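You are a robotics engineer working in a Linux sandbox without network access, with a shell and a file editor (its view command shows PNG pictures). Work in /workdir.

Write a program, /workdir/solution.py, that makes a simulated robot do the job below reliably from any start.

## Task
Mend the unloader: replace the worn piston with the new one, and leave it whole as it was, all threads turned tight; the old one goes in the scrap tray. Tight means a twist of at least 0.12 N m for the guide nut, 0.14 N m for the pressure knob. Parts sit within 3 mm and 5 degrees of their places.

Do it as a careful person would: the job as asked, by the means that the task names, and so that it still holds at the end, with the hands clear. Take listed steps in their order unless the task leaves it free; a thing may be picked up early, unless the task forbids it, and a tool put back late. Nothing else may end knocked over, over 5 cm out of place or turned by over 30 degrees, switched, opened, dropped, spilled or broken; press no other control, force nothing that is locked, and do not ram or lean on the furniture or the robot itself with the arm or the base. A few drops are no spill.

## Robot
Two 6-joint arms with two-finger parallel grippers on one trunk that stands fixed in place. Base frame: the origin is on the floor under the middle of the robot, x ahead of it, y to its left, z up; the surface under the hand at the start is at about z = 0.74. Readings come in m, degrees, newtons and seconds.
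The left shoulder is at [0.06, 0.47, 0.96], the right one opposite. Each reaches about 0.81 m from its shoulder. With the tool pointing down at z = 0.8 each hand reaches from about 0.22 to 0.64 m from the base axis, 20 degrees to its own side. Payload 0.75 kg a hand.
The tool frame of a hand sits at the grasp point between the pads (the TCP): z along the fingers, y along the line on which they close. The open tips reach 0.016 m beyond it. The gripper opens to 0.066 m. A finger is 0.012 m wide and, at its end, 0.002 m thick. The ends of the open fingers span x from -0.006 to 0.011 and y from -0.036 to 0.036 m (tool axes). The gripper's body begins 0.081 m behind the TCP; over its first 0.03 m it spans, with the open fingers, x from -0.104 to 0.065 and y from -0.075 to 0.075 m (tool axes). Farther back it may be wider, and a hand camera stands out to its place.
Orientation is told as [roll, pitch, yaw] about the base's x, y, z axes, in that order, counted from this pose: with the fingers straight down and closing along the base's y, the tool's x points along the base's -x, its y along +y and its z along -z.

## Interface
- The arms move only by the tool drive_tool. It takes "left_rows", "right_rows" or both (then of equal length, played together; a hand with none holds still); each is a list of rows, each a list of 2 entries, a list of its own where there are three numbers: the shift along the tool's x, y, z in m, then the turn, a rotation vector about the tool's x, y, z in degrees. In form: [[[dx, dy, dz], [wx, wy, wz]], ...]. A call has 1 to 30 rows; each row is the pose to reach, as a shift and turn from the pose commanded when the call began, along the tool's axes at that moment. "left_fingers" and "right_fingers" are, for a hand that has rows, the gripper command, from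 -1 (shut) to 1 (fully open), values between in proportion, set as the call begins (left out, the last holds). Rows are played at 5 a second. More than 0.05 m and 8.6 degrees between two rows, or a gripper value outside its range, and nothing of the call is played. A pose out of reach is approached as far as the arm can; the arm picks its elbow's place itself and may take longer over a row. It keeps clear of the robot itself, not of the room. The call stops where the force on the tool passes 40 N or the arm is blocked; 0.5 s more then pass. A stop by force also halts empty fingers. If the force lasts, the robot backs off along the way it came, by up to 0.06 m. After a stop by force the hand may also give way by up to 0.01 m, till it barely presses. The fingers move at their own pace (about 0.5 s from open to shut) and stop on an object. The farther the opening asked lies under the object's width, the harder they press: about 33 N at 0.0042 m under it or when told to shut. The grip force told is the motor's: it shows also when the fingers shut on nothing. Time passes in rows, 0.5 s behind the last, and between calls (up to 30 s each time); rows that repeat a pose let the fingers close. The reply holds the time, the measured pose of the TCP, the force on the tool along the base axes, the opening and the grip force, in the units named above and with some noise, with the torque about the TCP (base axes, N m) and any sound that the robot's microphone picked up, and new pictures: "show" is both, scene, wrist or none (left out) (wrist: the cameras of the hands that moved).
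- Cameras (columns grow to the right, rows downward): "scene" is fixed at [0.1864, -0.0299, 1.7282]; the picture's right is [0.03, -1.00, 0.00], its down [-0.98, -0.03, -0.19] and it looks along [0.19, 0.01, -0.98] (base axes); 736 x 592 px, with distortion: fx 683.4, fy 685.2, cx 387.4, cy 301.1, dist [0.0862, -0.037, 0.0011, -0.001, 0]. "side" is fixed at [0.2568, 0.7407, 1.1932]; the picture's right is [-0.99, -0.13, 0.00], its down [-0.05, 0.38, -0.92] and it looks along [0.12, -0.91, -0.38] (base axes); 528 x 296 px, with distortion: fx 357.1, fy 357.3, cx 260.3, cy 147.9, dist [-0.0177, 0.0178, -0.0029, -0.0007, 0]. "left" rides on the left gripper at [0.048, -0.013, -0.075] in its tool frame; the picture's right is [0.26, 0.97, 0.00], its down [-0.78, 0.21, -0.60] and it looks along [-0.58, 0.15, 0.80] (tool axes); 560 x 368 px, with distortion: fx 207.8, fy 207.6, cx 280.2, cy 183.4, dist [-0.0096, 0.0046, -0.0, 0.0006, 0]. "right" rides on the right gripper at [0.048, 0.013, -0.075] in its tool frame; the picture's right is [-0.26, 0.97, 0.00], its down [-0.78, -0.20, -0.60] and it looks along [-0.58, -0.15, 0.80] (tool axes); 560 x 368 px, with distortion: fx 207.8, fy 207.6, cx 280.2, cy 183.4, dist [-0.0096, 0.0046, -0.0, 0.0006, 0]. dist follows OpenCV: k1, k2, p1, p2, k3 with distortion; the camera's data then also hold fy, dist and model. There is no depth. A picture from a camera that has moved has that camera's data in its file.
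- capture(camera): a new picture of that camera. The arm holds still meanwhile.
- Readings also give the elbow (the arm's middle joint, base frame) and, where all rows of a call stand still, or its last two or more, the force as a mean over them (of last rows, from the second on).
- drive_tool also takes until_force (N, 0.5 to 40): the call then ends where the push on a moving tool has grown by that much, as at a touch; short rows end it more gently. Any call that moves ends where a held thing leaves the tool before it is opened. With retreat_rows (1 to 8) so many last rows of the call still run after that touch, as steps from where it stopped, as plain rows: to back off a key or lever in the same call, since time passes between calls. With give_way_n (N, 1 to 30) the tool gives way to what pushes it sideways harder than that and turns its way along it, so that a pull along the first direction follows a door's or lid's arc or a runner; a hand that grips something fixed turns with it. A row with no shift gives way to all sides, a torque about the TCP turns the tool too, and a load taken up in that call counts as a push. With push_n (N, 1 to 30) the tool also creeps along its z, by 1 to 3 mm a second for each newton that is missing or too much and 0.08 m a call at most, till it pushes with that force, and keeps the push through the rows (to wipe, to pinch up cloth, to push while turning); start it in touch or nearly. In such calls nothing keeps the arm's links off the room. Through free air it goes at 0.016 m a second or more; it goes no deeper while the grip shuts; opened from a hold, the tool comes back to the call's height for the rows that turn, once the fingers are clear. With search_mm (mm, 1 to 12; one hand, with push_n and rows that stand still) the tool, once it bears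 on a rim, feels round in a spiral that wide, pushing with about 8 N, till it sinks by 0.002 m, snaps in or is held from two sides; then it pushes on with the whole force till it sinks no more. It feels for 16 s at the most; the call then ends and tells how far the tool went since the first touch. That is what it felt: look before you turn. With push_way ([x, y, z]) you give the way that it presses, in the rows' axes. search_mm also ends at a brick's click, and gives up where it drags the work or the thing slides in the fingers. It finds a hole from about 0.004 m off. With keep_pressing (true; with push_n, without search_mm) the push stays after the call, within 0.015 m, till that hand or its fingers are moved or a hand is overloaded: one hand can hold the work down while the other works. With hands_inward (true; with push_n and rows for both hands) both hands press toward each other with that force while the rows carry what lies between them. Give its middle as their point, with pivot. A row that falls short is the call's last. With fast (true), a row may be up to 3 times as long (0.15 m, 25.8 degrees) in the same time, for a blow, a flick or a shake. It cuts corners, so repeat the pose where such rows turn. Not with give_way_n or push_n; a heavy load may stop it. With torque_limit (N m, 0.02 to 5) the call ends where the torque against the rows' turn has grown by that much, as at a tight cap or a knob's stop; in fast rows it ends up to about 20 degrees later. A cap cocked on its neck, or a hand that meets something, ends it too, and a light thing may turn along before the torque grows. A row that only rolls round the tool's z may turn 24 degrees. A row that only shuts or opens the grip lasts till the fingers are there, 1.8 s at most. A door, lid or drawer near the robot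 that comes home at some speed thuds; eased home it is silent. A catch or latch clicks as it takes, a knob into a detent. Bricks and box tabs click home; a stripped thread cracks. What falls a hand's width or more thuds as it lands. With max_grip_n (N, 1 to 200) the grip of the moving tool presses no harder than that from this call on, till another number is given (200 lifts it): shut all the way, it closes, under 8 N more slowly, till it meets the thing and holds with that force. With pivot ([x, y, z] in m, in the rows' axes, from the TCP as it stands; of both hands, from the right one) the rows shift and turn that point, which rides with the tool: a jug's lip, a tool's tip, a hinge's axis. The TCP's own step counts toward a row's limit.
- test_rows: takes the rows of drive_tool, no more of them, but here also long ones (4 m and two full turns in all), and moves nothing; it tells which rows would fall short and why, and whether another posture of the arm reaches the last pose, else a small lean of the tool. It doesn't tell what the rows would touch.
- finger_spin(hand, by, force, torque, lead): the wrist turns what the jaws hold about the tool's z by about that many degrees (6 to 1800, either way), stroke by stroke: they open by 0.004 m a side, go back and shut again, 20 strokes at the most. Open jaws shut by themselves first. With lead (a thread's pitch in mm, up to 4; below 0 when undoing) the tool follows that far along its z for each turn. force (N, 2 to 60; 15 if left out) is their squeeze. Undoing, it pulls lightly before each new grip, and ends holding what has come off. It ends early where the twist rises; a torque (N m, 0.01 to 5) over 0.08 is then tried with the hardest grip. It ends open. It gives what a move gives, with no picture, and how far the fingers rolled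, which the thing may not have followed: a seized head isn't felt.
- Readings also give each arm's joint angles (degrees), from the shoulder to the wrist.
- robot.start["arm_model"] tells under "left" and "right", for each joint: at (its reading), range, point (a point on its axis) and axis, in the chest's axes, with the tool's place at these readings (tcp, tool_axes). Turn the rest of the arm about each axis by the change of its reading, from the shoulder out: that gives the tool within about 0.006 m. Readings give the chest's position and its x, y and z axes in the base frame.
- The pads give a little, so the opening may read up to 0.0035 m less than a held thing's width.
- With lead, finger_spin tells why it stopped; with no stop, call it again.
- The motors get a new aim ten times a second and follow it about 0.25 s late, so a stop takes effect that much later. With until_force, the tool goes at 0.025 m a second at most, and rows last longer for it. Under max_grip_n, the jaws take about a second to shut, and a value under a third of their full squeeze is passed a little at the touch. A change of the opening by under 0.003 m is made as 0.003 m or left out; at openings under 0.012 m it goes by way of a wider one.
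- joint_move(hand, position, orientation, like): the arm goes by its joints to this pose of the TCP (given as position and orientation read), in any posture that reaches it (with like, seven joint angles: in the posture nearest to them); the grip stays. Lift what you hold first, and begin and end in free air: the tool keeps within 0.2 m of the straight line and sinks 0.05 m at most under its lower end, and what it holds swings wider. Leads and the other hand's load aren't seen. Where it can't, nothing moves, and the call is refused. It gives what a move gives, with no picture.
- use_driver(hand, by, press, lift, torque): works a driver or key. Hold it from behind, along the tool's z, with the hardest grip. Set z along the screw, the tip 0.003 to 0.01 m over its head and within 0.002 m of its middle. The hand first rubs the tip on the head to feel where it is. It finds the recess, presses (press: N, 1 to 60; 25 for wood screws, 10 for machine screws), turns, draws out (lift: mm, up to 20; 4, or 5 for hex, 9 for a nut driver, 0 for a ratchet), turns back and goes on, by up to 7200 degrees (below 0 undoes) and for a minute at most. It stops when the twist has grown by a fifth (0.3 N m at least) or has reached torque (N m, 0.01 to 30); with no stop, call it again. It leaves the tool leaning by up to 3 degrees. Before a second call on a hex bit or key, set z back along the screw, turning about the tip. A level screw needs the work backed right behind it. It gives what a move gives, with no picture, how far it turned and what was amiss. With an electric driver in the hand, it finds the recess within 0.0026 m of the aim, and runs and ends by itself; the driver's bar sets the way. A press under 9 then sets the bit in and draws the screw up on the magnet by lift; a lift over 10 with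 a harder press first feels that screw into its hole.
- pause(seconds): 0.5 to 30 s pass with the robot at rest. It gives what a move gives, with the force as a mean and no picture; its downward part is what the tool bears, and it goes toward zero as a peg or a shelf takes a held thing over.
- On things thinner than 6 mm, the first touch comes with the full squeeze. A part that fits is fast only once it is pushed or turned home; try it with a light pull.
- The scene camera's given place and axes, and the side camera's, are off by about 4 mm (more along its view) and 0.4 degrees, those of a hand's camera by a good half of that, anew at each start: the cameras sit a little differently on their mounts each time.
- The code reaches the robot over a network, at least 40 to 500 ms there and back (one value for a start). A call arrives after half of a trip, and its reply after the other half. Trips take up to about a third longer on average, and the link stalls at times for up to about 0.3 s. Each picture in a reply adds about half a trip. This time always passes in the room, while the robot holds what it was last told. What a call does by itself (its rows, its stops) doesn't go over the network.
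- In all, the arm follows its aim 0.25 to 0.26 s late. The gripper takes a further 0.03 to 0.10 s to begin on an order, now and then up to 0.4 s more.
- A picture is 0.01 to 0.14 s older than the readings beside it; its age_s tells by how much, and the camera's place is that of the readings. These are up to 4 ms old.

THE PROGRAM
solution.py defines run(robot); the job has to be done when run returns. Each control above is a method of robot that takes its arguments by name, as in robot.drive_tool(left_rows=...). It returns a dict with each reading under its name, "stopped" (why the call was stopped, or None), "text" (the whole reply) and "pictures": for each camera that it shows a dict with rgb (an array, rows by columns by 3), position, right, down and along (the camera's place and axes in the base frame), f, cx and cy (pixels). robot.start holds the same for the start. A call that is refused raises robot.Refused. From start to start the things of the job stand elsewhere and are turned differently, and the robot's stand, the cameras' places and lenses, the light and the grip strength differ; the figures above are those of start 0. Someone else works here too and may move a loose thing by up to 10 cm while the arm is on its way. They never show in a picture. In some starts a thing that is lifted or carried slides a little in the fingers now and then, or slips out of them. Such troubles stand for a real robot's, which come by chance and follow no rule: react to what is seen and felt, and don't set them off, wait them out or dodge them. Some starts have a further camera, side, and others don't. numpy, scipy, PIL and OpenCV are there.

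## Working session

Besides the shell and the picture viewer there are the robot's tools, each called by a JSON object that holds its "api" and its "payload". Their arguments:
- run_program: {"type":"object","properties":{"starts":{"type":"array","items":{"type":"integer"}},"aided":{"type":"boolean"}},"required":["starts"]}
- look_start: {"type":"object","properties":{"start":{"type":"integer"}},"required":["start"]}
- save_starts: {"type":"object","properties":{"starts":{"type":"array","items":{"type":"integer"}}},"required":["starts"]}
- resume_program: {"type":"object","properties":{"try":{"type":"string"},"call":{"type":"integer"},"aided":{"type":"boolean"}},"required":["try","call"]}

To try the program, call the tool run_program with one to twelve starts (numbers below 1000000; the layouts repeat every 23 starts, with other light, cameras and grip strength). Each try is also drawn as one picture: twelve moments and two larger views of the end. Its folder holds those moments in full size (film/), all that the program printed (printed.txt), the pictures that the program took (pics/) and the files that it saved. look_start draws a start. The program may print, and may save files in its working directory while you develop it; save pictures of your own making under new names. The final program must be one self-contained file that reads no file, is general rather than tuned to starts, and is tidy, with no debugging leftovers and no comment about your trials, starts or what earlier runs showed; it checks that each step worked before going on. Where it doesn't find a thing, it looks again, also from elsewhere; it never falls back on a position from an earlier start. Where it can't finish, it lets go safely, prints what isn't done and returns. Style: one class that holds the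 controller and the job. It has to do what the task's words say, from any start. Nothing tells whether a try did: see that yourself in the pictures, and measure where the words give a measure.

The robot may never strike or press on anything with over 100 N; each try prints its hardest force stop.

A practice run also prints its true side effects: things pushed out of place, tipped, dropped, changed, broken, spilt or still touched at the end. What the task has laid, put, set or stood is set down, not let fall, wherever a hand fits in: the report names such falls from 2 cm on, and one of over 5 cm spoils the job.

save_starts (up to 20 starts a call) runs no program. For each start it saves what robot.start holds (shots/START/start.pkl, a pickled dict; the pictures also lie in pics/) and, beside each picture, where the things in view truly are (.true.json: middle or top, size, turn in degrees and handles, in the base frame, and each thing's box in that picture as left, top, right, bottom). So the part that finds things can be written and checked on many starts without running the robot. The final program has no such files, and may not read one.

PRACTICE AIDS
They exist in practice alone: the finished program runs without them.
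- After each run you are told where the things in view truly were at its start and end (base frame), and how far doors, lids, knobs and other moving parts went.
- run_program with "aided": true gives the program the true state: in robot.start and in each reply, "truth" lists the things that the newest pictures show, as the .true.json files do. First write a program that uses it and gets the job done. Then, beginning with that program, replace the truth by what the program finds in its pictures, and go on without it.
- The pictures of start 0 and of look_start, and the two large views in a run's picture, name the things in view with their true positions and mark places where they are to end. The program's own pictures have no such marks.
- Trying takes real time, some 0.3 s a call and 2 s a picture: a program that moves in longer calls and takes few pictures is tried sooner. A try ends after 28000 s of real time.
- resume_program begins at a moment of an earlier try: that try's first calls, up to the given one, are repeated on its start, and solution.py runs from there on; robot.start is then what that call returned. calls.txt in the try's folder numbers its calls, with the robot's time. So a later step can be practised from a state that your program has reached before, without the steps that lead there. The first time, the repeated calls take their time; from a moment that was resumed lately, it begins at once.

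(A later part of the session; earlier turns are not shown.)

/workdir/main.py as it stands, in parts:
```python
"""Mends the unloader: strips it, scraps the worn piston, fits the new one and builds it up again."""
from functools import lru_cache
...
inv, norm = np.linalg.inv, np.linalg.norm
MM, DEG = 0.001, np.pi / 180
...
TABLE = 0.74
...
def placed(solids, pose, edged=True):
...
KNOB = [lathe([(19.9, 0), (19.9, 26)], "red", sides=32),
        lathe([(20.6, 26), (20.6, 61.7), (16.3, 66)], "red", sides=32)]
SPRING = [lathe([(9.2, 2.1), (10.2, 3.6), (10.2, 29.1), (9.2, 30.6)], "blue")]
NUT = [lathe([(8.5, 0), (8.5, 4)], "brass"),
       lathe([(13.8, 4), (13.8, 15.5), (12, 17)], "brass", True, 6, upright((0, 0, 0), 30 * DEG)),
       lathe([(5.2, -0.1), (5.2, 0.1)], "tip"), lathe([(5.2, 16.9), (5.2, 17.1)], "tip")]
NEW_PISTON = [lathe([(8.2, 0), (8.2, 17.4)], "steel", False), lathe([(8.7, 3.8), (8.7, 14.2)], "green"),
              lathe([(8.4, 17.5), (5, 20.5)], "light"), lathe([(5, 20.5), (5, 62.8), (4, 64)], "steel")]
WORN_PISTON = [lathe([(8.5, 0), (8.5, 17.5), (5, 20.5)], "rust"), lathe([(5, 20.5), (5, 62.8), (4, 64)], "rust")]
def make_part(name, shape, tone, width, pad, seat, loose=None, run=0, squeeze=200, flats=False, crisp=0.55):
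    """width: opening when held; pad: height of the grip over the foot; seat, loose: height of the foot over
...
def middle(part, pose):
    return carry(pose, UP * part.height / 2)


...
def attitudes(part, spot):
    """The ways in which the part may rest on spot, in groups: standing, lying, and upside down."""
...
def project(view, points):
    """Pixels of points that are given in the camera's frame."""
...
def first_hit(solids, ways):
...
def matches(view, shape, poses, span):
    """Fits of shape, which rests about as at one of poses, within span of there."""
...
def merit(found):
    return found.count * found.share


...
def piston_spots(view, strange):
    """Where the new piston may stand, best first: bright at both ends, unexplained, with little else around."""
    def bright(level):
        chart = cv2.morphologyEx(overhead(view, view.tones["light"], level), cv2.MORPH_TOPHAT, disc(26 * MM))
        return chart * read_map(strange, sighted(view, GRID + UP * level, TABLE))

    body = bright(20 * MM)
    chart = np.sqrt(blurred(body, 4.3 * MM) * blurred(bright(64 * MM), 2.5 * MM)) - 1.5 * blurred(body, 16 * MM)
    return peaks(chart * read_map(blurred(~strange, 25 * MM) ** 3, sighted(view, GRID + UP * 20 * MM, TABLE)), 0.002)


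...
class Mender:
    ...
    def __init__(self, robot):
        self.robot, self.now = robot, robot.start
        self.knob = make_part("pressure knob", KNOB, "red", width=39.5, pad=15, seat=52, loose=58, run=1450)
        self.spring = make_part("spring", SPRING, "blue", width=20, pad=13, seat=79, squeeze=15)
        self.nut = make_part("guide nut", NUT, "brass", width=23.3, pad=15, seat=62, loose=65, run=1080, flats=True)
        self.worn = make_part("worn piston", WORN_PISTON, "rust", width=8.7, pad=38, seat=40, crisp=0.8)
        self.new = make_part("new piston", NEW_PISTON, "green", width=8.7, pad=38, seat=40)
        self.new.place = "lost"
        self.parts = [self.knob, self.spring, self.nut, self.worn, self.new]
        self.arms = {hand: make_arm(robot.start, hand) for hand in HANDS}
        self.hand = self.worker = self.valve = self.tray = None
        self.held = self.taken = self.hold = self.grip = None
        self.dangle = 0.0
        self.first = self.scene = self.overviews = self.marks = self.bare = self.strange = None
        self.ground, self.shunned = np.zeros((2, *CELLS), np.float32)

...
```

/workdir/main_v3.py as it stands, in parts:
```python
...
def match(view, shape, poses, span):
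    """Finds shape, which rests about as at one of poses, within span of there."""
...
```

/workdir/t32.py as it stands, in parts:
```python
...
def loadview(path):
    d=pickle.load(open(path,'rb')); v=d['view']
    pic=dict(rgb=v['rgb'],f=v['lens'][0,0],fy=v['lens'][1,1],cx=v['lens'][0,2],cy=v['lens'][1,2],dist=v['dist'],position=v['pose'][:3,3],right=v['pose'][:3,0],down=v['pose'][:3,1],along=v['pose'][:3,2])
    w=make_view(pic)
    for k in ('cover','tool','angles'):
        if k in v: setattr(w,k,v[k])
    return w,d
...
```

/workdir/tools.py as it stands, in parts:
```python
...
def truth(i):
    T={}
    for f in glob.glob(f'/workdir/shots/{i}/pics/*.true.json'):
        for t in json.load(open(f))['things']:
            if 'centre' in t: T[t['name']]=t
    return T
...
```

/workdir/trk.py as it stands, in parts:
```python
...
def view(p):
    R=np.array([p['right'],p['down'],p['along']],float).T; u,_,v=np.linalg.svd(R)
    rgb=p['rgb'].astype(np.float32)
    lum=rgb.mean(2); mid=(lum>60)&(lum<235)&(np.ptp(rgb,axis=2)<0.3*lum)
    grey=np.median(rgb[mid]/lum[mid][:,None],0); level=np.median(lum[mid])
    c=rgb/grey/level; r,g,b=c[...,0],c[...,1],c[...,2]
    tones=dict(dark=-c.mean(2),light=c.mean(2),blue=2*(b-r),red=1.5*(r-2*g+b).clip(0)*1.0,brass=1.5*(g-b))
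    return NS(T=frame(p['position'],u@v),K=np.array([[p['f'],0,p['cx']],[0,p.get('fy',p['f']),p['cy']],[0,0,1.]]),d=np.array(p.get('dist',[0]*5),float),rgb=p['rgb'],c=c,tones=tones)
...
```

```bash
cd /workdir && sed -n 1230,1600p main.py; cat trial.py; cat dev_solution.py; cat solution.py; cat ed.py; cat sm.sh lg.sh cx.sh
```

```text
        return [s for part in self.parts if part.place not in ("lost", "hand") and part is not without
                for s in placed(part.shape, part.pose)]

    def things(self, without=None):
        """The solids of all known things that are not in the hand."""
        if self.valve is None:
            return []
        return placed(VALVE, self.valve) + placed(TRAY, self.tray) + self.part_solids(without)

    def heights(self, without=None, share=1.0, beside=4 * MM):
        """A map of what the hand has to clear. As long as a part is lost, it may be on top of the valve."""
        ground, things = np.where(self.ground > 0.05, self.ground, self.ground * share), self.things(without)
        if self.valve is not None and any(part.place == "lost" for part in self.parts):
            things += placed(KNOB, self.valve @ frame(UP * self.knob.loose))
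        return cv2.dilate(np.maximum(ground, relief(things)), disc(beside))

    def survey(self):
        """Takes the hand away and maps the table: with the scene camera, and with the hands' if that won't do."""
        self.park()
        self.scene = self.look("scene")
        if self.valve is None:
            valve, self.tray = self.sought(find_valve, "unloader"), self.sought(find_tray, "scrap tray")
            self.valve, self.first, self.worker = valve, self.scene, self.nearest_hand(valve[:3, 3])
            for part in self.parts:
                part.pose = valve @ frame(UP * part.seat)
        else:
            self.tray = self.sought(find_tray, "scrap tray")
        self.overviews = []
        self.map_table()
        dazzled = glare_map(self.scene)[distances(self.valve[:3, 3]) < 0.2].mean() > 0.3
        if dazzled or any(part.missed for part in self.parts):
            self.overviews = [self.overview(hand, *way) for hand in HANDS for way in OVERVIEWS]
            self.park()
            self.map_table()

    def overview(self, hand, turn, back, height, lean):
        """A view of the table from high over the hand's side of it."""
        self.use(hand)
        turn *= np.sign(self.arm.points[1][1])
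        self.travel(self.vantage(self.valve[:3, 3], turn * DEG, back * MM, height * MM, lean * DEG), 0.066)
        view = self.look()
        view.cover = placed(finger_solids(self.opening(), "finger", 5, 70), inv(view.pose) @ view.tool)
        return view

    def map_table(self):
        """Tells bare table from unexplained things. Overviews fill in where the scene picture is washed out."""
        edges, self.marks = edge_map(self.scene), np.zeros(CELLS, bool)
        if self.overviews:
            sights = [in_sight(view, self.things()) for view in self.overviews]
            self.marks = np.any([sight & edge_map(view) for sight, view in zip(sights, self.overviews)], 0)
            edges |= glare_map(self.scene) & (self.marks | ~np.any(sights, 0))
        self.bare = bare_table(edges, self.valve)
        self.strange = ~self.bare & ~grown(hidden(self.scene, self.things()), 5 * MM)
        bulky = grown(depth(self.strange) > 5 * MM, 6 * MM) & self.strange
        self.ground = np.clip(1.5 * depth(bulky), 0.04, 0.27).astype(np.float32) * bulky

    def sought(self, finder, name):
        """What finder makes of the scene picture, or else of a new one, or of another camera's."""
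        found = finder(self.scene)
        for camera in ("scene", "side", *HANDS):
            if found is None and camera in self.robot.start["pictures"]:
                found = finder(self.look(camera))
        if found is None:
            raise RuntimeError(f"the {name} is not to be seen")
        return found

    def search(self, part):
        """Finds a part: by the scene picture, or back on the valve, or all round where it was last."""
        if part is self.worn and self.tray_is_filled():
            part.place, part.pose = "tray", self.tray
            return
        spots = self.likely_spots(part)
        if any(self.examine(part, spot) for spot in spots):
            return
        part.missed += 1
        if self.over_valve(part.pose) and self.knob.place != "valve" and part.missed % 2:
            part.place, part.pose = "valve", upright(self.valve[:3, 3] + UP * part.loose, heading(part.pose))
            return
        if part.missed < 2 or spots and self.make_room(spots[0], part):
            raise LookupError(f"the {part.name} may have been hidden")
        around = [np.r_[part.pose[:2, 3], TABLE] + spin(UP * 2 * np.pi * k / count) @ [radius, 0, 0]
                  for radius, count in ((0, 1), (0.06, 6), (0.12, 12)) for k in range(count)]
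        if not any(self.examine(part, spot) for spot in around if read_map(grown(self.bare, 0.03), spot)):
            raise (LookupError if part.missed < 3 else RuntimeError)(f"the {part.name} is not to be found")

    def likely_spots(self, part):
        """Where the latest survey suggests that the part is, best first."""
        known = self.part_solids() + placed(KNOB, self.valve @ frame(UP * self.knob.seat))
        spots = fresh_spots(self.scene, self.first, part, known)
        if part is self.new:
            likely = piston_spots(self.scene, self.strange)
            spots = likely[:1] + spots + likely[1:]
        return lone_spots(self.marks, self.bare, part.pose[:3, 3]) + spots

    def tray_is_filled(self):
        inside = (np.abs(carry(inv(self.tray), GRID)[..., :2]) < [0.055, 0.07]).all(2)
        yellow, rust = (overhead(self.scene, self.scene.tones[tone], 0.01) for tone in ("brass", "rust"))
        return bool(regions(inside & (yellow < 0.42 * np.median(yellow[inside])) & (rust > 0), 5e-5))

    def examine(self, part, spot):
        """Whether the hand's camera finds the part, in whatever attitude, near spot."""
        self.use(self.worker if read_map(self.within_reach(self.worker, LEANS[3]), spot) else self.nearest_hand(spot))
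        floors = np.unique(relief(self.things(part))[distances(spot) < 0.025].round(3))
        groups = [poses for floor in floors[floors < 0.01] for poses in attitudes(part, spot + UP * floor)]
        for turn, back in ((0, 35), (50, 0)) if groups else ():
            self.travel(self.cleared(self.vantage(spot, turn * DEG, back * MM, 100 * MM, 0), 0.066), 0.066)
            pose = recognise(self.look(without=part), part, groups, 0.036)
            if pose is not None and read_map(relief(self.things(part)), middle(part, pose)) < 0.01:
                part.pose, part.place = pose, "table"
                self.unmap(part)
                return True
        return False

    def unmap(self, part):
        """Takes the part out of the map of unexplained things."""
        solids = placed(part.shape, part.pose)
        covered = grown(np.any([hidden(view, solids) for view in [self.scene] + self.overviews], 0), 8 * MM)
        for region in regions(self.strange):
            if (region & covered).sum() > 0.4 * region.sum():
                covered |= region
        self.ground *= ~covered

    def locate(self, part):
        """Finds the part under the hand, where it was left."""
        spot = middle(part, part.pose) - UP * (part.height / 2 if on_end(part.pose) else part.radius)
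        pose = recognise(self.look(without=part), part, attitudes(part, spot), 0.015)
        if pose is None:
            part.place = "lost"
            raise LookupError(f"the {part.name} is not where it was")
        part.pose = pose

    def check_hold(self, resting=False):
        """Measures how the part sits in the fingers. If it can't be made out, it is taken to dangle from them."""
        part, view = self.held, self.look(without=self.held)
        pose = view.tool @ self.hold
        if resting:
            found = fit(view, part.shape, pose, [1.5 * MM, 0.7 * MM, 0.3 * MM, 1e-5, 1e-5, 1e-5])
        else:
            found = fit_held(view, part, pose)
        if found.share > 0.45 and found.count > 15:
            self.hold, self.dangle = inv(view.tool) @ found.pose, 0.0
        elif not resting:
            self.dangle = min(part.height - part.pad + PAD, 0.035)
        return found

    def check_tray(self, foot):
        view = self.look()
        points = carry(inv(view.pose), GRID[distances(foot) < 0.018] + UP * TRAY_FLOOR)
        cover = view.cover + placed(self.held.shape, inv(view.pose) @ view.tool @ self.hold)
        pixels = project(view, points[first_hit(cover, points) < 0])
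        yellow = map_coordinates(view.tones["brass"], pixels.T[::-1], order=1, mode="nearest") > 0.2
        if len(yellow) > 10 and yellow.mean() < 0.8:
            raise LookupError("the tray is not where it was")

    def find_fingers(self, view):
        """Learns from the open fingers how the camera sits on the hand. The clearest view counts."""
        found = fit_fingers(Record(**{**vars(view), "pose": self.arm.mount, "cover": []}), self.opening())
        if self.arm.fingers is None or found.share > self.arm.fingers.share:
            self.arm.fingers = Record(error=-found.x, weight=whitener(found, 0.3 * MM, 0.2 * DEG), share=found.share)

    def calibrate(self):
        """Views the valve from several sides, till the arm's model foretells where it shows."""
        for turn, back, height, lean in VANTAGES:
            self.travel(self.vantage(self.valve[:3, 3], turn * DEG, back * MM, height * MM, lean * DEG), 0.066)
            miss = self.sight_valve()
            if len(self.arm.sightings) >= 5 and miss < 1.8 * MM:
                return
        if len(self.arm.sightings) < 4:
            raise RuntimeError(f"the {self.hand} camera does not make out the unloader")

    def vantage(self, point, turn, back, height, lean):
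        """A pose that faces point; where that is too far, it leans out more and then stays back."""
        ahead = bearing(self.arm, point)
        way, across = spin(UP * ahead)[:, :2].T
        wanted = pointing(point + UP * height - spin(UP * turn) @ way * back, ahead + turn, lean)
        for step in range(40):
            extra = min(step * 5 * DEG, 30 * DEG - lean)
            pose = shifted(wanted, np.r_[-way * max(step - 6, 0) * 0.01, -across * extra])
            if reaches(self.arm, shifted(pose, way * 0.01)):
                break
        return pose

    def sight_valve(self):
        """Adds a view of the valve to the arm's calibration. Returns by how much the model had missed it."""
        view, shape = self.look(), VALVE + placed(self.fitted_parts(), inv(self.valve))
        if self.arm.fingers.share < 0.9:
            self.find_fingers(view)
        grid = np.linspace(-1, 1, 41) * (0.08 if self.arm.sightings else 0.2)
        pans = np.array([frame(axes=spin([a, b, 0])) for a in grid for b in grid])
        found = max((fit(view, shape, guess, [0.02] * 3 + [0.1] * 3)
                     for guess in best_guesses(view, shape, [self.valve], pans, 2)), key=lambda f: f.count)
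        if found.count < 80 or found.share < 0.6:
            return np.inf
        self.arm.sightings.append((view.angles, inv(view.pose) @ found.pose, whitener(found, 0.3 * MM, 0.15 * DEG)))
        recalibrate(self.arm, self.valve)
        return norm(gap(found.pose, self.valve)[:3])

    # ------------------------------------------------------------ moving the hand that is in use

    @property
    def arm(self):
        return self.arms[self.hand]

    def use(self, hand):
        if hand != self.hand:
            self.park()
            self.hand = hand
        if not self.arm.sightings:
            self.calibrate()

    def park(self):
        goal = pointing([0.28, np.sign(self.arm.points[1][1]) * 0.42, 1.05], 0)
        if norm(gap(goal, self.pose())[:3]) > 0.04:
            self.travel(goal)

    def opening(self):
        return self.now[self.hand + "_opening"]

    def reading(self):
        axes = Rotation.from_euler("xyz", self.now[self.hand + "_orientation"], degrees=True).as_matrix()
        return frame(self.now[self.hand + "_position"], axes @ DOWN)

    def angles(self):
        """The joint angles, made finer with the help of the pose that is read."""
        told = np.radians(self.now[self.hand + "_joint angles"])[JOINTS] * self.arm.signs
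        pose, slope = chain(self.arm, told)
        weight = np.r_[[1 / (0.1 * MM)] * 3, [1 / (0.05 * DEG)] * 3]
        rows = np.r_[slope * weight[:, None], np.eye(6) / (0.06 * DEG)]
        return told + np.linalg.lstsq(rows, np.r_[gap(self.reading(), pose) * weight, np.zeros(6)], rcond=None)[0]

    def pose(self):
        return true_chain(self.arm, self.angles())[0]

    def travel(self, goal, opening=None):
        """Goes to goal over the top of whatever is in between."""
        start = self.pose()
        if norm(gap(goal, start)[:2]) < 0.012 and goal[:3, 2] @ start[:3, 2] > 0.97:
            return self.move(goal, 0.02, opening=opening)
        points, heights = hand_points(max(opening or 0, self.opening())), self.heights()
        if self.held:
            points = np.r_[points, carry(self.hold, self.held.corners - UP * self.dangle)]
        path = self.route(start, goal, 0.01)
        along = np.array([norm(gap(pose, start)[:2]) for pose in path])
        least = np.array([pose[2, 3] + 0.012 - room(pose, points, np.maximum(heights, 0.064)) for pose in path])
        raised = []
        for pose in self.route(start, goal, 0.026):
            apart = np.abs(along - norm(gap(pose, start)[:2]))
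            raised.append(at_height(pose, max(pose[2, 3], (least - (apart - 0.04).clip(0)).max())))
        if raised[0][2, 3] > start[2, 3] + 6 * MM:
            self.move(raised[0], 0.02)
        self.play(raised[1:], opening=opening)
        if raised[-1][2, 3] > goal[2, 3] + 3 * MM:
            if norm(gap(goal, self.pose())[:2]) > 3 * MM:
                self.move(raised[-1])
            self.move(goal, 0.02)

    def route(self, start, goal, pace):
        """The straight way. Where the tool has to turn far, it turns as it does when the joints run evenly."""
        if norm(gap(goal, start)[3:]) < 45 * DEG:
            return [start] + line(start, goal, pace)
        halfway = true_chain(self.arm, (self.angles() + solve(self.arm, goal, self.arm.zero)[0]) / 2)[0]
        halfway[:3, 3] = (start[:3, 3] + goal[:3, 3]) / 2
        return [start] + line(start, halfway, pace) + line(halfway, goal, pace)

    def settle(self, goal, within):
        for _ in range(6):
            miss = gap(goal, self.pose())
            if norm(miss[:2]) < within and abs(miss[2]) < 1.6 * MM and norm(miss[3:]) < 0.7 * DEG:
                return
            self.move(goal)

    def move(self, goal, pace=0.03, free=True, opening=None):
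        self.play(line(self.pose(), goal, pace), free, opening)

    def play(self, poses, free=True, opening=None):
        """Leads the joints through poses, aiming ahead of each by its friction. In free air the miss that
        is left at the end corrects the record of where the motors aim."""
        arm, before = self.arm, self.angles()
        angles, slack, aims = before, arm.aim - before, [arm.aim]
        for pose in poses:
            target = solve(arm, pose, angles)[0]
            low, high = friction_band(arm, target)
            share = np.clip((target - angles) / (0.15 * DEG), -1, 1)
            slack = np.clip(slack, low, high)
            slack += np.abs(share) * (np.where(share > 0, high, low) - slack)
            angles = target
            aims += even_steps(arm, aims[-1], angles + slack)
        aims = aims[1:] + [aims[-1]] * 2 + [angles]
        for call in np.array_split(aims, (len(aims) + 29) // 30):
            self.send(call, opening)
            if self.now["stopped"]:
                raise LookupError(f"the hand was stopped ({self.now['stopped']})")
        arm.doubt += (np.abs(angles - before)[1:5].max() / (10 * DEG)) ** 2 + 0.05
        if free:
            gain = arm.doubt / (arm.doubt + 1)
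            arm.aim += gain * (self.angles() - angles)
            arm.doubt *= 1 - gain

    def set_fingers(self, opening, squeeze=200):
        self.send([self.arm.aim], opening, max_grip_n=squeeze)

    def roll(self, angle, **options):
        """Turns the last joint alone. Returns how far it went."""
        count, before = int(np.ceil(abs(angle) / (23.9 * DEG))), self.angles()[5]
        if count:
            rows = [[[0, 0, 0], [0, 0, angle / DEG * (k + 1) / count]] for k in range(count)]
            self.drive(rows, self.arm.aim + np.eye(6)[5] * angle, **options)
        return self.angles()[5] - before

    def send(self, aims, opening=None, **options):
        origin = inv(chain(self.arm, self.arm.aim)[0])
        steps = [gap(origin @ chain(self.arm, aim)[0], np.eye(4)) for aim in aims]
        if opening is not None:
            options[self.hand + "_fingers"] = float(np.clip(opening / 0.033 - 1, -1, 1))
        self.drive([[step[:3].tolist(), np.degrees(step[3:]).tolist()] for step in steps], aims[-1], **options)

    def drive(self, rows, aim, **options):
        self.now = self.robot.drive_tool(**{self.hand + "_rows": rows}, **options)
        self.arm.aim = aim.copy()
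        if self.now["stopped"]:
            self.arm.aim, self.arm.doubt = self.angles(), 1.0
        if self.held and self.opening() < self.grip - 4.5 * MM:
            part, self.held = self.held, None
            part.place, part.pose = "lost", self.pose() @ self.hold
            raise LookupError(f"the {part.name} slipped out of the fingers")


def run(robot):
    Mender(robot).mend()
"""dev wrapper: logs, truth, state saving"""
import sys, pickle, time, functools, traceback, os
import numpy as np, cv2
import main
from main import *
np.set_printoptions(precision=1,suppress=True,linewidth=220)
class Proxy:
    def __init__(s,robot,dev): s.r=robot; s.d=dev; s.start=robot.start; s.Refused=robot.Refused
    def __getattr__(s,name):
        f=getattr(s.r,name)
        def g(**k):
            try: r=f(**k)
            except s.Refused as e:
                s.d.log('REFUSED',e,str(k)[:300]); raise
            finally: s.d.n+=1
            if r.get('truth'): s.d.truth=r['truth']
            extra=[l for l in r['text'].split('\n') if l.strip() and not l.startswith(('left_','right_','time','chest','taken','left joints','right joints','stops so far'))]
            if extra: s.d.log('   >>',name,' | '.join(extra)[:230])
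            return r
        return g
CONFIG=dict(drop=0.0,most=99,only='',seed=0)
class Dev(Mender):
    def __init__(s,robot):
        s.f=open('dev.txt','w',buffering=1); s.n=0; s.t0=time.time(); s.truth=robot.start.get('truth') or []; s.level=0; s.nv=0
        super().__init__(Proxy(robot,s))
        s.rng=np.random.default_rng(int(np.abs(robot.start['left_position']).sum()*1e4)+CONFIG['seed']); robot.start.setdefault('pictures',{}); [robot.start['pictures'].setdefault(k,None) for k in ('scene','left','right')]; s.fuse=None; s.dropped=set()
    def pick(s,part,move):
        key=(part.name,s.new.place=='valve'); s.fuse=None
        if key not in s.dropped and len(s.dropped)<CONFIG['most'] and CONFIG['only'] in part.name and s.rng.random()<CONFIG['drop']:
            s.fuse=s.rng.uniform(.02,.24); s.key=key
        return super().pick(part,move)
    def play(s,poses,free=True,opening=None):
        if s.held and s.fuse is not None:
            at=s.pose()
            for k,p in enumerate(poses):
                s.fuse-=norm(gap(p,at)[:3]); at=p
                if s.fuse<0:
                    s.fuse=None; s.dropped.add(s.key); part=s.held
                    if not s.over_valve(p) and (p@s.hold)[2,3]>TABLE+.03: p=p@frame(axes=spin(np.r_[s.rng.normal(0,7*DEG,2),0]))
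                    Mender.play(s,poses[:k]+line(poses[k-1] if k else s.pose(),p,.03),free,opening)
                    s.log('## DROP',part.name,'foot',s.rel((s.pose()@s.hold)[:3,3]))
                    s.set_fingers(part.width+.012); s.set_fingers(0); return
        return super().play(poses,free,opening)
    def set_fingers(s,opening,squeeze=200):
        super().set_fingers(opening,squeeze)
        if opening==0: s.log('shut %.1f/%.0fN z %.1f'%(s.opening()*1000,s.now[s.hand+'_grip_force'],s.rel(s.pose()[:3,3])[2]))
    def overview(s,hand,*a):
        v=super().overview(hand,*a); s.log('overview',s.where()); return v
    def map_table(s):
        super().map_table()
        if s.overviews: s.save('map')
    def log(s,*a): print(f'[{s.n} {s.now["time"]:.0f}s]'+' '*s.level,*a,file=s.f)
    def rel(s,p): return (np.array(p)-(s.valve[:3,3] if s.valve is not None else 0))*1000
    def where(s):
        T=s.pose(); h=s.hand
        return 'tcp %s tilt %s yaw %.0f j6 %.0f el %.0f open %.1f/%.0fN Fz %.0f Mz %.2f'%(s.rel(T[:3,3]),np.degrees(T[:2,2]),np.degrees(heading(T)),s.now[h+'_joint angles'][6]*s.arm.signs[5],s.now[h+'_joint angles'][3],s.opening()*1000,s.now[h+'_grip_force'],s.now[h+'_wrist_force'][2],s.twist())
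    def true(s,name):
        for t in s.truth:
            if 'centre' in t and name.split()[-1] in t['name'] and (name.split()[0] in t['name'] or 'piston' not in name) and 'collar' not in t['name']:
                return '%s yaw %s tilt %s z %s'%((np.array(t['centre'][:2])-s.v0)*1000,t['yaw'],t['tilt'],(np.array(t['foot_top_z'])-TABLE)*1000)
    def prepare(s):
        super().prepare()
    def survey(s):
        super().survey()
        if not hasattr(s,'v0'):
            k=[t for t in s.truth if t['name']=='pressure knob']; s.v0=np.array(k[0]['centre'][:2]) if k else s.valve[:2,3]
        s.log('survey tray',s.rel(s.tray[:3,3])[:2],'true',(s.true('scrap tray') or '')[:14],'; '.join(p.name[:4]+s.true(p.name) for p in s.parts if s.true(p.name) and p.place!='valve'))
    def look(s,camera=None,without=None):
        v=super().look(camera,without); s.nv+=1; s.last=v
        d={k:x for k,x in vars(v).items() if k not in('tones','colour')}
        pickle.dump(dict(view=d,valve=s.valve,tray=s.tray,hand=s.hand,opening=s.opening(),truth=s.truth,parts=[(p.name,p.place,p.pose,s.hold) for p in s.parts]),open(f'view_{s.n:03d}.pkl','wb'))
        return v
    def save(s,name):
        d={k:v for k,v in s.__dict__.items() if k not in('robot','f','now','t0','last','rng','fuse','dropped')}
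        pickle.dump(d,open(f'state_{s.n:03d}_{name}.pkl','wb'))
    def load(s,path):
        s.__dict__.update(pickle.load(open(path,'rb'))); s.level=0
        fresh=Mender(s.robot)
        for p,q in zip(s.parts,fresh.parts):
            for k,x in vars(q).items():
                if k not in ('place','pose','turned','missed') or not hasattr(p,k): setattr(p,k,x)
        for k,x in vars(fresh).items(): s.__dict__.setdefault(k,x)
        s.overviews=s.overviews or []
        if s.marks is None: s.marks=np.zeros(CELLS,bool)
        for a in s.arms.values():
            if isinstance(a.fingers,tuple): a.fingers=Record(error=a.fingers[0],weight=a.fingers[1],share=.8)
def show(x):
    if isinstance(x,Record):
        if hasattr(x,'name'): return x.name
        if hasattr(x,'grasp'): return '%s lean %.0f>%.0f yaw %.0f %s %s'%(x.hand,np.degrees(np.arccos(-x.grasp[2,2])),np.degrees(x.lean),np.degrees(heading(x.grasp)),x.place,x.pose[:3,3]*1000)
        if hasattr(x,'share'): return 'fit n%d %.2f x%s'%(x.count,x.share,x.x*[1e3,1e3,1e3,57.3,57.3,57.3])
    if isinstance(x,np.ndarray): return str(x[:3,3]*1000) if x.shape==(4,4) else str(x*1000)
    if isinstance(x,(float,np.floating)): return '%.4f'%x
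    if isinstance(x,tuple): return '('+' '.join(show(y) for y in x)+')'
    return str(x)[:40]
def traced(name,before=False,saving=False):
    f=getattr(Dev,name)
    def g(s,*a,**k):
        if saving and s.level<=saving-1: s.save(name+'_'+(a[0].name.replace(' ','') if a else ''))
        if before: s.log('>',name,*[show(x) for x in a],'real %.0f'%(time.time()-s.t0))
        s.level+=1; n0=s.n
        try: r=f(s,*a,**k)
        except Exception as e: s.level-=1; s.log('!!',name,repr(e),s.where()); raise
        s.level-=1
        part=a[0] if a and isinstance(a[0],Record) and hasattr(a[0],'name') else s.held
        extra=''
        if name in('locate','check_hold','search','examine'):
            pose=s.pose()@s.hold if s.held else part.pose
            extra='est %s yaw %.0f tilt %.1f true %s'%(s.rel(pose[:3,3]),np.degrees(heading(pose)),np.degrees(np.arccos(min(1,pose[2,2]))),s.true(part.name))
        s.log(name,'(%d)'%(s.n-n0),'' if r is None else '= '+show(r),extra or s.where())
        return r
    setattr(Dev,name,g)
for n in ('take_off','fit_part','bring'): traced(n,True,1)
for n in ('inspect',): traced(n,True,1)
for n in ('make_room','plan','pick','put','sink','locate','check_hold','search','examine','lift','sight_valve','regrip','tighten','screw_on','unscrew','check_tray','insert','settle','travel'): 
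    if hasattr(Mender,n): traced(n)
def run(robot):
    s=Dev(robot)
    try: s.mend()
    except Exception: s.log(traceback.format_exc()); raise
    s.log('end real %.0f'%(time.time()-s.t0))
import sys
sys.path.insert(0,'/workdir')
from trial import run
import sys
sys.path.insert(0,'/workdir')
import trial
trial.CONFIG.update(drop=0.4,most=2)
from trial import run
class F:
    def __init__(s,p='main.py'): s.p=p; s.s=open(p).read()
    def rep(s,old,new):
        assert s.s.count(old)>=1,old
        s.s=s.s.replace(old,new)
    def between(s,a,b,new):
        i=s.s.index(a); j=s.s.index(b,i); s.s=s.s[:i]+new+s.s[j:]
    def save(s): open(s.p,'w').write(s.s)
#!/bin/bash
# summary of troubles in runs
for d in runs/$1*; do echo "== $d $(tail -1 $d/dev.txt)"; grep -E "!! " $d/dev.txt | grep -v -E "!! (bring|fit_part|take_off|put|insert|travel|settle|lift|search|make_room)" | cut -c1-150; done
#!/bin/bash
# usage lg.sh run from to
awk -v a=${2:-0} -v b=${3:-9999} '{n=$1; gsub(/\[/,"",n); if (n+0>=a && n+0<=b) print}' runs/$1/dev.txt | grep -v -E "hardest at [0-9]+ N$" | grep -v -E "${4:-travel|settle|regrip|sight_valve| put | bring \(| > |plan}" | sed -E 's/tilt \[[^]]*\] //; s/ j6 [-0-9]+ el [0-9]+//; s/ +/ /g; s/ Mz [-.0-9]+//' | cut -c1-${5:-190}
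#!/bin/bash
# context: run pattern before after [max]
grep -v -E "shut [0-9]|settle \(|hardest at|!! (bring|fit_part|take_off|put|insert|travel|lift|pick|make_room)" runs/$1/dev.txt | grep -B$3 -A$4 -m${5:-1} -E "$2" | sed -E 's/ +/ /g; s/ Mz [-.0-9]+//; s/ Fz [-0-9]+//; s/\(the readings.*//; s/; the commanded.*//' | cut -c1-${6:-185}
```

```bash
cd /workdir && cat t28.py; echo ------; cat t32.py | head -40; echo ------; cat t24.py; ls runs | wc -l; du -sh runs; df -h . | tail -1; nproc
```

```text
# re-run recognise on old locate / examine views
from t17 import *
def frac(view,part,pose):
    own = placed([s for s in part.shape if s.tone == part.tone], inv(view.pose) @ pose)
    points = np.concatenate([s.corners + k * (s.corners.mean(0) - s.corners) for s in own for k in (0.1, 0.3)])
    pixels = project(view, points[first_hit(own + view.cover, points) < len(own)])
    values = map_coordinates(view.tones[part.tone], pixels.T[::-1], order=1)
    return (values > 0.08).sum()/len(points)
import re
for run in [f[:-8] for f in sorted(glob.glob(sys.argv[1]+'/dev.txt'))]:
  L=open(run+'/dev.txt').read().split('\n')
  for l in L:
    m=re.match(r'\[(\d+) \d+s\]\s+(locate \(1\)[^e]*|examine \(\d+\) = True )est \[([^]]*)\]',l)
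    if not m: continue
    n=int(m[1]); d=pickle.load(open(f'{run}/view_{n:03d}.pkl','rb')); v=redo(Record(**d['view']))
    est=np.array([float(x) for x in m[3].split()])*MM+d['valve'][:3,3]
    if m[2][0]=='l': c=min([p for p in d['parts'] if p[1]=='table'],key=lambda p:norm(p[2][:3,3]-est))
    else: c=[p for p in d['parts'] if p[1]=='lost'][-1]
    part=[p for p in M.parts if p.name==c[0]][0]
    spot=np.r_[(middle(part,c[2]) if m[2][0]=='l' else est)[:2],TABLE]
    out=[]
    for poses in attitudes(part,spot):
        fs=matches(v,part.shape,poses,.015 if m[2][0]=='l' else .036); x=max(fs,key=merit)
        out.append('n%3d %.2f m%3.0f t%.2f'%(x.count,x.share,merit(x),frac(v,part,x.pose)))
    t=[t for t in d['truth'] if 'centre' in t and part.name in t['name']]
    print(run[5:].replace('start',''),n,m[2][:3],part.name[:6],'tilt',t[0]['tilt'] if t else None,' | '.join(out))
------
import pickle,sys
from main import *
def loadview(path):
    d=pickle.load(open(path,'rb')); v=d['view']
    pic=dict(rgb=v['rgb'],f=v['lens'][0,0],fy=v['lens'][1,1],cx=v['lens'][0,2],cy=v['lens'][1,2],dist=v['dist'],position=v['pose'][:3,3],right=v['pose'][:3,0],down=v['pose'][:3,1],along=v['pose'][:3,2])
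    w=make_view(pic)
    for k in ('cover','tool','angles'):
        if k in v: setattr(w,k,v[k])
    return w,d
if __name__=='__main__':
    w,d=loadview('runs/040_start152/view_003.pkl')
    valve=find_valve(w); tray=find_tray(w)
    things=placed(VALVE,valve)+placed(TRAY,tray)+placed(KNOB,valve@frame(UP*.052))
    bare=bare_table(w,valve); strange=~bare&~grown(hidden(w,things),5*MM)
    print(piston_spots(w,strange))
    img=overhead(w,w.rgb); o=img.copy(); o[strange]=(o[strange]*.5+[128,0,0]).astype(np.uint8)
    out=np.r_[img,o][::-1,::-1]
    cv2.imwrite('v/a.jpg',cv2.resize(out,None,fx=1.6,fy=1.6)[...,::-1])
------
from t17 import *
ims=[]
for a in sys.argv[1:]:
    run,n=a.split(':'); 
    f=sorted(glob.glob(f'runs/{run}/view_*.pkl'))[-1] if n=='' else f'runs/{run}/view_{int(n):03d}.pkl'
    d=pickle.load(open(f,'rb')); im=np.ascontiguousarray(d['view']['rgb'][...,::-1])
    ims.append(crop(im,(100,20,460,330),2,None) if im.shape[1]==560 else im)
grid(ims,3,'v/a.jpg',sys.argv[1:])
108
21G	runs
/dev/vda        252G   23G   59G  29% /
2
```

```bash
cd /workdir && ./cx.sh 049_start162 "## DROP" 2 60 1 200 | grep -v travel | head -70
```

```text
[62 151s] lift (2) tcp [ 1.4 -1.1 130.8] tilt [ 0.1 -0.3] yaw -42 j6 2 el 71 open 20.0/13N
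[62 151s] pick (7) tcp [ 1.4 -1.1 130.8] tilt [ 0.1 -0.3] yaw -42 j6 2 el 71 open 20.0/13N
[64 157s] ## DROP spring foot [-64.9 -48.5 88.1]
[68 164s] survey tray [-25.6 196.8] true [-26. 196.] ya pres[-125. -1.] yaw 106.0 tilt 0 z [ 0. 66.]; spri[ -61. -118.] yaw 117.0 tilt 180 z [ 0. 32.]; new [-39. -94.] yaw 138.0 tilt 0 z [ 0. 64.]
[70 171s] examine (2) = True est [ -61. -118.3 0. ] yaw 0 tilt 0.0 true [ -61. -118.] yaw 117.0 tilt 180 z [ 0. 32.]
[70 171s] search (2) est [ -61. -118.3 0. ] yaw 0 tilt 0.0 true [ -61. -118.] yaw 117.0 tilt 180 z [ 0. 32.]
[70 171s] > take_off spring real 247
[70 171s] > bring spring table real 247
[70 171s] plan (0) = left lean 30>30 yaw -135 table [322. 216. 740.] tcp [-77.8 -87.5 96. ] tilt [-0.2 0.9] yaw -55 j6 1 el 68 open 65.9/0N
[73 179s] locate (1) est [ -53.9 -110.5 10.6] yaw -132 tilt 90.6 true [ -61. -118.] yaw 117.0 tilt 180 z [ 0. 32.]
[73 179s] plan (0) = left lean 32>10 yaw 48 table [288.5 198.7 750.2] tcp [ -60.6 -114.9 60.6] tilt [-20.4 -20. ] yaw -135 j6 104 el 60 open 35.9/0N
[78 197s] locate (1) est [ -64.2 -118.2 0.2] yaw 0 tilt 0.0 true [ -61. -118.] yaw 117.0 tilt 180 z [ 0. 32.]
[78 197s] plan (0) = left lean 30>30 yaw -135 table [322. 216. 740.] tcp [ -60.5 -111.2 58.8] tilt [ 27.8 -11.4] yaw 48 j6 -140 el 90 open 35.9/0N
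[83 212s] locate (1) est [ -53.9 -110.7 10.7] yaw -132 tilt 90.6 true [ -61. -118.] yaw 117.0 tilt 180 z [ 0. 32.]
[83 212s] plan (0) = left lean 32>10 yaw 48 table [288.5 198.7 750.2] tcp [ -60.5 -115.3 60. ] tilt [-20.5 -20. ] yaw -136 j6 104 el 60 open 35.9/0N
[88 228s] locate (1) est [ -64.3 -118.3 0.3] yaw 0 tilt 0.0 true [ -61. -118.] yaw 117.0 tilt 180 z [ 0. 32.]
[88 228s] plan (0) = left lean 30>30 yaw -135 table [322. 216. 740.] tcp [ -60.9 -112.7 56.4] tilt [ 27.5 -11.6] yaw 48 j6 -140 el 89 open 35.9/0N
[93 242s] locate (1) est [ -75. -134.5 10.6] yaw 50 tilt 88.1 true [ -61. -118.] yaw 117.0 tilt 180 z [ 0. 32.]
[93 242s] plan (0) = left lean 30>30 yaw -132 table [288.5 198.7 750.2] tcp [ -60.8 -115.6 60.9] tilt [-20.2 -20.3] yaw -135 j6 104 el 61 open 35.9/0N
[96 248s] check_hold (1) = fit n6 0.24 x[-0.2 0.1 0. -0. 0. 0. ] est [ -75. -134.5 10.6] yaw -132 tilt 88.1 true [ -60. -119.] yaw 117.0 tilt 180 z [ 0. 32.]
[98 252s] check_hold (1) = fit n28 0.68 x[ 2. -0.5 3.8 0. -0.3 0. ] est [ -76.6 -133.2 42.3] yaw -132 tilt 88.5 true [ -62. -118.] yaw 117.0 tilt 179 z [27. 60.]
[98 252s] lift (2) tcp [ -62. -117.6 44.6] tilt [-19.5 -21.2] yaw -132 j6 103 el 62 open 20.3/13N
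[98 252s] pick (5) tcp [ -62. -117.6 44.6] tilt [-19.5 -21.2] yaw -132 j6 103 el 62 open 20.3/13N
[102 261s] check_hold (1) = fit n27 0.55 x[ 0.1 -0.2 0.2 0. -0.1 0. ] est [-156.4 69.7 56.6] yaw -88 tilt 90.2 true [-156. 90.] yaw 161.0 tilt 178 z [40. 73.]
[105 266s] >> drive_tool stopped in row 4 (left hand): the force on the tool passed its limit at 40 N 
[105 268s] !! sink LookupError('the hand was stopped (stopped in row 4 (left hand): the force on the tool passed its limit at 40 N 
[107 271s] check_hold (1) = fit n31 0.63 x[ 0.1 0.3 -0.4 -0. 0.1 0. ] est [-152.4 66.3 39.9] yaw -88 tilt 91.3 true [-152. 86.] yaw 163.0 tilt 179 z [23. 56.]
[107 271s] lift (2) tcp [-152.8 88. 41. ] tilt [ 1.7 -31.1] yaw -88 j6 138 el 139 open 20.3/13N
[107 271s] > bring spring table real 397
[107 271s] plan (0) = left lean 30>30 yaw -132 table [288.5 198.7 750.2] tcp [-152.8 88. 41. ] tilt [ 1.7 -31.1] yaw -88 j6 138 el 139 open 20.3/13N
[109 274s] check_hold (1) = fit n27 0.55 x[-0.1 -0. -0.2 -0. 0. -0. ] est [-156.3 68.9 54.9] yaw -89 tilt 89.9 true [-156. 89.] yaw 162.0 tilt 179 z [39. 71.]
[112 280s] >> drive_tool stopped in row 5 (left hand): the force on the tool passed its limit at 47 N 
[112 282s] !! sink LookupError('the hand was stopped (stopped in row 5 (left hand): the force on the tool passed its limit at 47 N 
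[114 284s] check_hold (1) = fit n26 0.54 x[-0.1 -0. -0.3 -0. 0. 0. ] est [-154.6 68.2 39.1] yaw -88 tilt 91.1 true [-154. 88.] yaw 163.0 tilt 179 z [23. 55.]
[114 284s] lift (2) tcp [-154.9 90.4 40.4] tilt [ 1.3 -31.1] yaw -88 j6 138 el 140 open 20.3/13N
[114 284s] > bring spring table real 423
[114 284s] plan (0) = left lean 30>30 yaw -132 table [288.5 198.7 750.2] tcp [-154.9 90.4 40.4] tilt [ 1.3 -31.1] yaw -88 j6 138 el 140 open 20.3/13N
[116 288s] check_hold (1) = fit n36 0.67 x[ 0.2 0.2 0.4 -0. 1.7 0. ] est [-157. 75.2 58.3] yaw -88 tilt 106.2 true [-156. 90.] yaw 162.0 tilt 179 z [38. 71.]
[119 294s] >> drive_tool stopped in row 4 (left hand): the force on the tool passed its limit at 50 N 
[119 295s] !! sink LookupError('the hand was stopped (stopped in row 4 (left hand): the force on the tool passed its limit at 50 N 
[121 298s] check_hold (1) = fit n36 0.64 x[ 4. -0.2 4.2 0. -0.1 -0. ] est [-153.9 68.8 41.6] yaw -88 tilt 90.9 true [-154. 85.] yaw 167.0 tilt 174 z [25. 59.]
[121 298s] lift (2) tcp [-153.9 83.1 42.6] tilt [ 0.9 -16. ] yaw -88 j6 74 el 131 open 20.0/17N
[121 298s] > bring spring table real 447
[121 298s] plan (0) = left lean 30>30 yaw -132 table [260.1 185.9 750.2] tcp [-153.9 83.1 42.6] tilt [ 0.9 -16. ] yaw -88 j6 74 el 131 open 20.0/17N
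[125 307s] check_hold (1) = fit n35 0.61 x[0.5 0.1 0.4 0. 0. 0. ] est [-184.9 59.4 55.4] yaw -113 tilt 89.8 true [-178. 74.] yaw 142.0 tilt 173 z [38. 73.]
[127 313s] sink (1) = 0.0067 tcp [-177.7 68.2 17.7] tilt [ -5.7 -14.6] yaw -112 j6 100 el 128 open 20.0/16N
[128 314s] put (7) tcp [-174.1 66.8 17.7] tilt [ -5.3 -15. ] yaw -112 j6 100 el 128 open 36.5/1N
[128 314s] plan (0) = left lean 48>-42 yaw -113 table [322. 216. 740.] tcp [-174.1 66.8 17.7] tilt [ -5.3 -15. ] yaw -112 j6 100 el 128 open 36.5/1N
[132 322s] locate (1) est [-177. 72. -0.] yaw -0 tilt 0.0 true [-177. 70.] yaw 142.0 tilt 174 z [ 0. 34.]
[132 322s] plan (0) = left lean 0>0 yaw -52 table [322. 216. 740.] tcp [-173.2 77.3 50.9] tilt [-16.4 -39.3] yaw -113 j6 153 el 133 open 35.9/0N
```

```bash
cd /workdir && ls runs | cut -d_ -f1 | sort | uniq -c | tr '\n' ' '; cat > t41.py <<'EOF'
# stats of attitudes for all locate / examine views
import re,glob,sys,pickle
from main import *
from t32 import loadview
class R: pass
def parts():
    return {p.name:p for p in [make_part("pressure knob", KNOB, "red", width=39.5, pad=15, seat=52, loose=58, run=1450),
     make_part("spring", SPRING, "blue", width=20, pad=13, seat=79, squeeze=15),
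     make_part("guide nut", NUT, "brass", width=23.3, pad=15, seat=62, loose=65, run=1080, flats=True),
     make_part("worn piston", WORN_PISTON, "rust", width=8.7, pad=38, seat=40, crisp=0.8),
     make_part("new piston", NEW_PISTON, "green", width=8.7, pad=38, seat=40)]}
PARTS=parts()
def frac(view,part,pose):
    own = placed([s for s in part.shape if s.tone == part.tone], inv(view.pose) @ pose)
    points = np.concatenate([s.corners + k * (s.corners.mean(0) - s.corners) for s in own for k in (0.1, 0.3)])
    pixels = project(view, points[first_hit(own + view.cover, points) < len(own)])
    values = map_coordinates(view.tones[part.tone], pixels.T[::-1], order=1)
    return (values > 0.08).sum()/len(points)
def cases(pattern):
  for run in [f[:-8] for f in sorted(glob.glob(pattern+'/dev.txt'))]:
    L=open(run+'/dev.txt').read().split('\n')
    for l in L:
        m=re.match(r'\[(\d+) \d+s\]\s+(locate \(1\)[^e]*|examine \(\d+\) = True )est \[([^]]*)\]',l)
        f=re.match(r'\[(\d+) \d+s\]\s+!! locate LookupError\(.the (.*) is not where',l)
        if not m and not f: continue
        n=int((m or f)[1])
        try: v,d=loadview(f'{run}/view_{n:03d}.pkl')
        except FileNotFoundError: continue
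        if f: c=[p for p in d['parts'] if p[0]==f[2]][0]; kind='fail'; est=None
        else:
            est=np.array([float(x) for x in m[3].split()])*MM+d['valve'][:3,3]
            kind=m[2][:3]
            if kind=='loc': c=min([p for p in d['parts'] if p[1]=='table'],key=lambda p:norm(p[2][:3,3]-est))
            else: c=[p for p in d['parts'] if p[1]=='lost'][0]
        part=PARTS[c[0]]
        t=[t for t in d['truth'] if 'centre' in t and part.name in t['name'] and 'collar' not in t['name']]
        yield Record(run=run[5:].replace('start',''),n=n,kind=kind,view=v,part=part,believed=c[2],est=est,truth=t[0] if t else None,d=d)
if __name__=='__main__':
  for c in cases(sys.argv[1]):
    part,v=c.part,c.view
    spot=np.r_[(middle(part,c.believed) if c.kind!='exa' else c.est)[:2],TABLE]
    out=[]
    for poses in attitudes(part,spot):
        fs=matches(v,part.shape,poses,.015 if c.kind!='exa' else .036); x=max(fs,key=merit)
        out.append('n%3d %.2f m%3.0f t%.2f'%(x.count,x.share,merit(x),frac(v,part,x.pose)))
    off=norm(np.array(c.truth['centre'][:2])-spot[:2])*1000 if c.truth else -1
    print(c.run,c.n,c.kind,part.name[:6],'bel %3.0f'%np.degrees(np.arccos(np.clip(c.believed[2,2],-1,1))),'tilt',c.truth['tilt'] if c.truth else None,'off %.0f'%off,' | '.join(out),flush=True)
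EOF
(python t41.py 'runs/049_*' > st49.txt &  python t41.py 'runs/040_*' > st40.txt; wait); wc -l st49.txt st40.txt; grep spring st49.txt | head -70
```

```text
      1 003       4 004       2 005       1 006       1 007       1 008       1 009       1 010       1 011       1 012       1 013       1 014       1 015       1 016       3 017       1 018       1 019       1 020       1 021      12 022       2 023       1 024       1 025       2 026       1 027       2 028       2 029       1 030       1 031       2 032       1 033       1 034       6 035      12 036       1 037       1 038       1 039      12 040       1 041       4 047       4 048      12 049   171 st49.txt
   54 st40.txt
  225 total
049_161 292 loc spring bel   0 tilt 0 off 10 n 68 1.00 m 68 t1.00 | n 24 0.33 m  8 t0.97
049_161 311 loc spring bel   0 tilt 0 off 10 n 67 1.00 m 67 t1.00 | n 28 0.36 m 10 t0.83
049_162 70 exa spring bel   5 tilt 180 off 4 n 47 0.90 m 42 t1.00 | n 32 0.58 m 19 t1.00
049_162 73 loc spring bel   0 tilt 180 off 4 n 35 0.78 m 27 t0.42 | n 42 0.98 m 41 t0.46
049_162 78 loc spring bel  91 tilt 180 off 5 n 57 0.74 m 42 t0.99 | n 40 0.52 m 21 t0.99
049_162 83 loc spring bel   0 tilt 180 off 1 n 33 0.79 m 26 t0.41 | n 41 0.98 m 40 t0.42
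049_162 88 loc spring bel  91 tilt 180 off 5 n 56 0.76 m 42 t0.97 | n 39 0.51 m 20 t0.98
049_162 93 loc spring bel   0 tilt 180 off 1 n 35 0.80 m 28 t0.42 | n 43 0.98 m 42 t0.46
049_162 132 loc spring bel  90 tilt 174 off 4 n 71 0.66 m 47 t1.00 | n 54 0.59 m 32 t1.00
049_162 136 loc spring bel   0 tilt 174 off 4 n 64 0.90 m 58 t0.94 | n 32 0.43 m 14 t0.96
049_162 155 loc spring bel   0 tilt 180 off 4 n 64 0.91 m 59 t0.99 | n 28 0.38 m 11 t0.97
049_162 393 loc spring bel   0 tilt 180 off 4 n 61 0.87 m 53 t0.90 | n 31 0.41 m 13 t0.88
049_163 443 loc spring bel   0 tilt 0 off 2 n 64 0.96 m 61 t0.92 | n 33 0.42 m 14 t0.75
049_165 253 loc spring bel   0 tilt 0 off 4 n 62 0.90 m 56 t1.00 | n 28 0.35 m 10 t0.83
049_167 234 loc spring bel   0 tilt 0 off 3 n 63 0.85 m 54 t1.00 | n 44 0.59 m 26 t0.97
049_167 247 exa spring bel  16 tilt 90 off 17 n 19 0.38 m  7 t0.76 | n 49 0.89 m 44 t1.00
049_167 251 loc spring bel  91 tilt 90 off 4 n 22 0.34 m  8 t0.80 | n 45 0.70 m 32 t0.77
049_167 275 loc spring bel  90 tilt 90 off 3 n 27 0.44 m 12 t0.95 | n 65 0.87 m 56 t1.00
049_167 280 loc spring bel  91 tilt 90 off 2 n 33 0.45 m 15 t0.97 | n 65 0.79 m 52 t1.00
049_167 298 loc spring bel  90 tilt 90 off 27 n 12 0.15 m  2 t0.66 | n 44 0.49 m 22 t0.51
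049_167 303 loc spring bel  93 tilt 90 off 8 n 28 0.37 m 10 t0.77 | n 58 0.82 m 47 t1.00
049_167 321 loc spring bel  90 tilt 90 off 5 n 26 0.42 m 11 t0.99 | n 65 0.86 m 56 t1.00
049_167 325 loc spring bel  91 tilt 90 off 0 n 36 0.49 m 18 t0.98 | n 70 0.82 m 58 t1.00
049_170 86 exa spring bel   1 tilt 90 off 23 n 29 0.58 m 17 t0.99 | n 48 0.86 m 41 t1.00
049_170 89 fail spring bel  87 tilt 90 off 56 n  5 0.10 m  0 t0.00 | n  9 0.11 m  1 t0.00
049_170 94 exa spring bel  87 tilt 90 off 14 n 22 0.43 m  9 t0.94 | n 48 0.81 m 39 t1.00
049_170 98 loc spring bel  87 tilt 90 off 14 n 32 0.42 m 13 t0.77 | n 54 0.77 m 42 t0.83
049_170 102 loc spring bel  90 tilt 90 off 16 n 23 0.40 m  9 t0.86 | n 53 0.82 m 43 t0.97
049_170 123 loc spring bel  90 tilt 90 off 14 n 41 0.39 m 16 t0.83 | n 79 0.88 m 69 t1.00
049_170 386 loc spring bel   0 tilt 180 off 15 n 59 0.91 m 54 t0.98 | n 29 0.39 m 11 t0.83
049_172 83 exa spring bel   7 tilt 90 off 13 n 16 0.31 m  5 t0.79 | n 48 0.87 m 42 t1.00
049_172 86 loc spring bel  93 tilt 90 off 3 n 34 0.44 m 15 t0.92 | n 72 0.86 m 62 t1.00
049_172 102 loc spring bel  90 tilt 90 off 4 n 29 0.48 m 14 t0.99 | n 54 0.72 m 39 t1.00
049_172 107 loc spring bel  92 tilt 90 off 4 n 28 0.44 m 12 t0.97 | n 67 0.88 m 59 t1.00
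049_172 112 loc spring bel  88 tilt 90 off 8 n 25 0.40 m 10 t0.97 | n 58 0.74 m 43 t1.00
049_172 127 exa spring bel  91 tilt 90 off 20 n 19 0.38 m  7 t0.99 | n 44 0.80 m 35 t1.00
049_172 130 loc spring bel  89 tilt 90 off 6 n 32 0.44 m 14 t0.98 | n 73 0.88 m 64 t1.00
049_172 160 loc spring bel  90 tilt 90 off 5 n 39 0.36 m 14 t0.72 | n 85 0.93 m 79 t1.00
049_172 175 exa spring bel  87 tilt 90 off 22 n 15 0.30 m  4 t0.81 | n 52 0.96 m 50 t1.00
049_172 178 loc spring bel  96 tilt 90 off 7 n 31 0.42 m 13 t0.97 | n 61 0.72 m 44 t1.00
049_172 199 loc spring bel  90 tilt 90 off 4 n 31 0.51 m 16 t0.98 | n 59 0.80 m 47 t1.00
049_172 437 loc spring bel   0 tilt 180 off 8 n 62 0.94 m 58 t1.00 | n 28 0.40 m 11 t0.97
049_174 294 loc spring bel   0 tilt 0 off 4 n 68 1.00 m 68 t0.91 | n 28 0.36 m 10 t0.71
049_176 77 exa spring bel   8 tilt 0 off 8 n 48 0.94 m 45 t1.00 | n 29 0.54 m 16 t0.90
049_176 80 loc spring bel   0 tilt 0 off 8 n 65 0.94 m 61 t0.94 | n 34 0.47 m 16 t0.95
049_176 317 loc spring bel   0 tilt 0 off 7 n 63 0.93 m 58 t0.99 | n 32 0.44 m 14 t0.95
049_180 298 loc spring bel   0 tilt 0 off 9 n 73 0.97 m 71 t1.00 | n 42 0.57 m 24 t0.98
```

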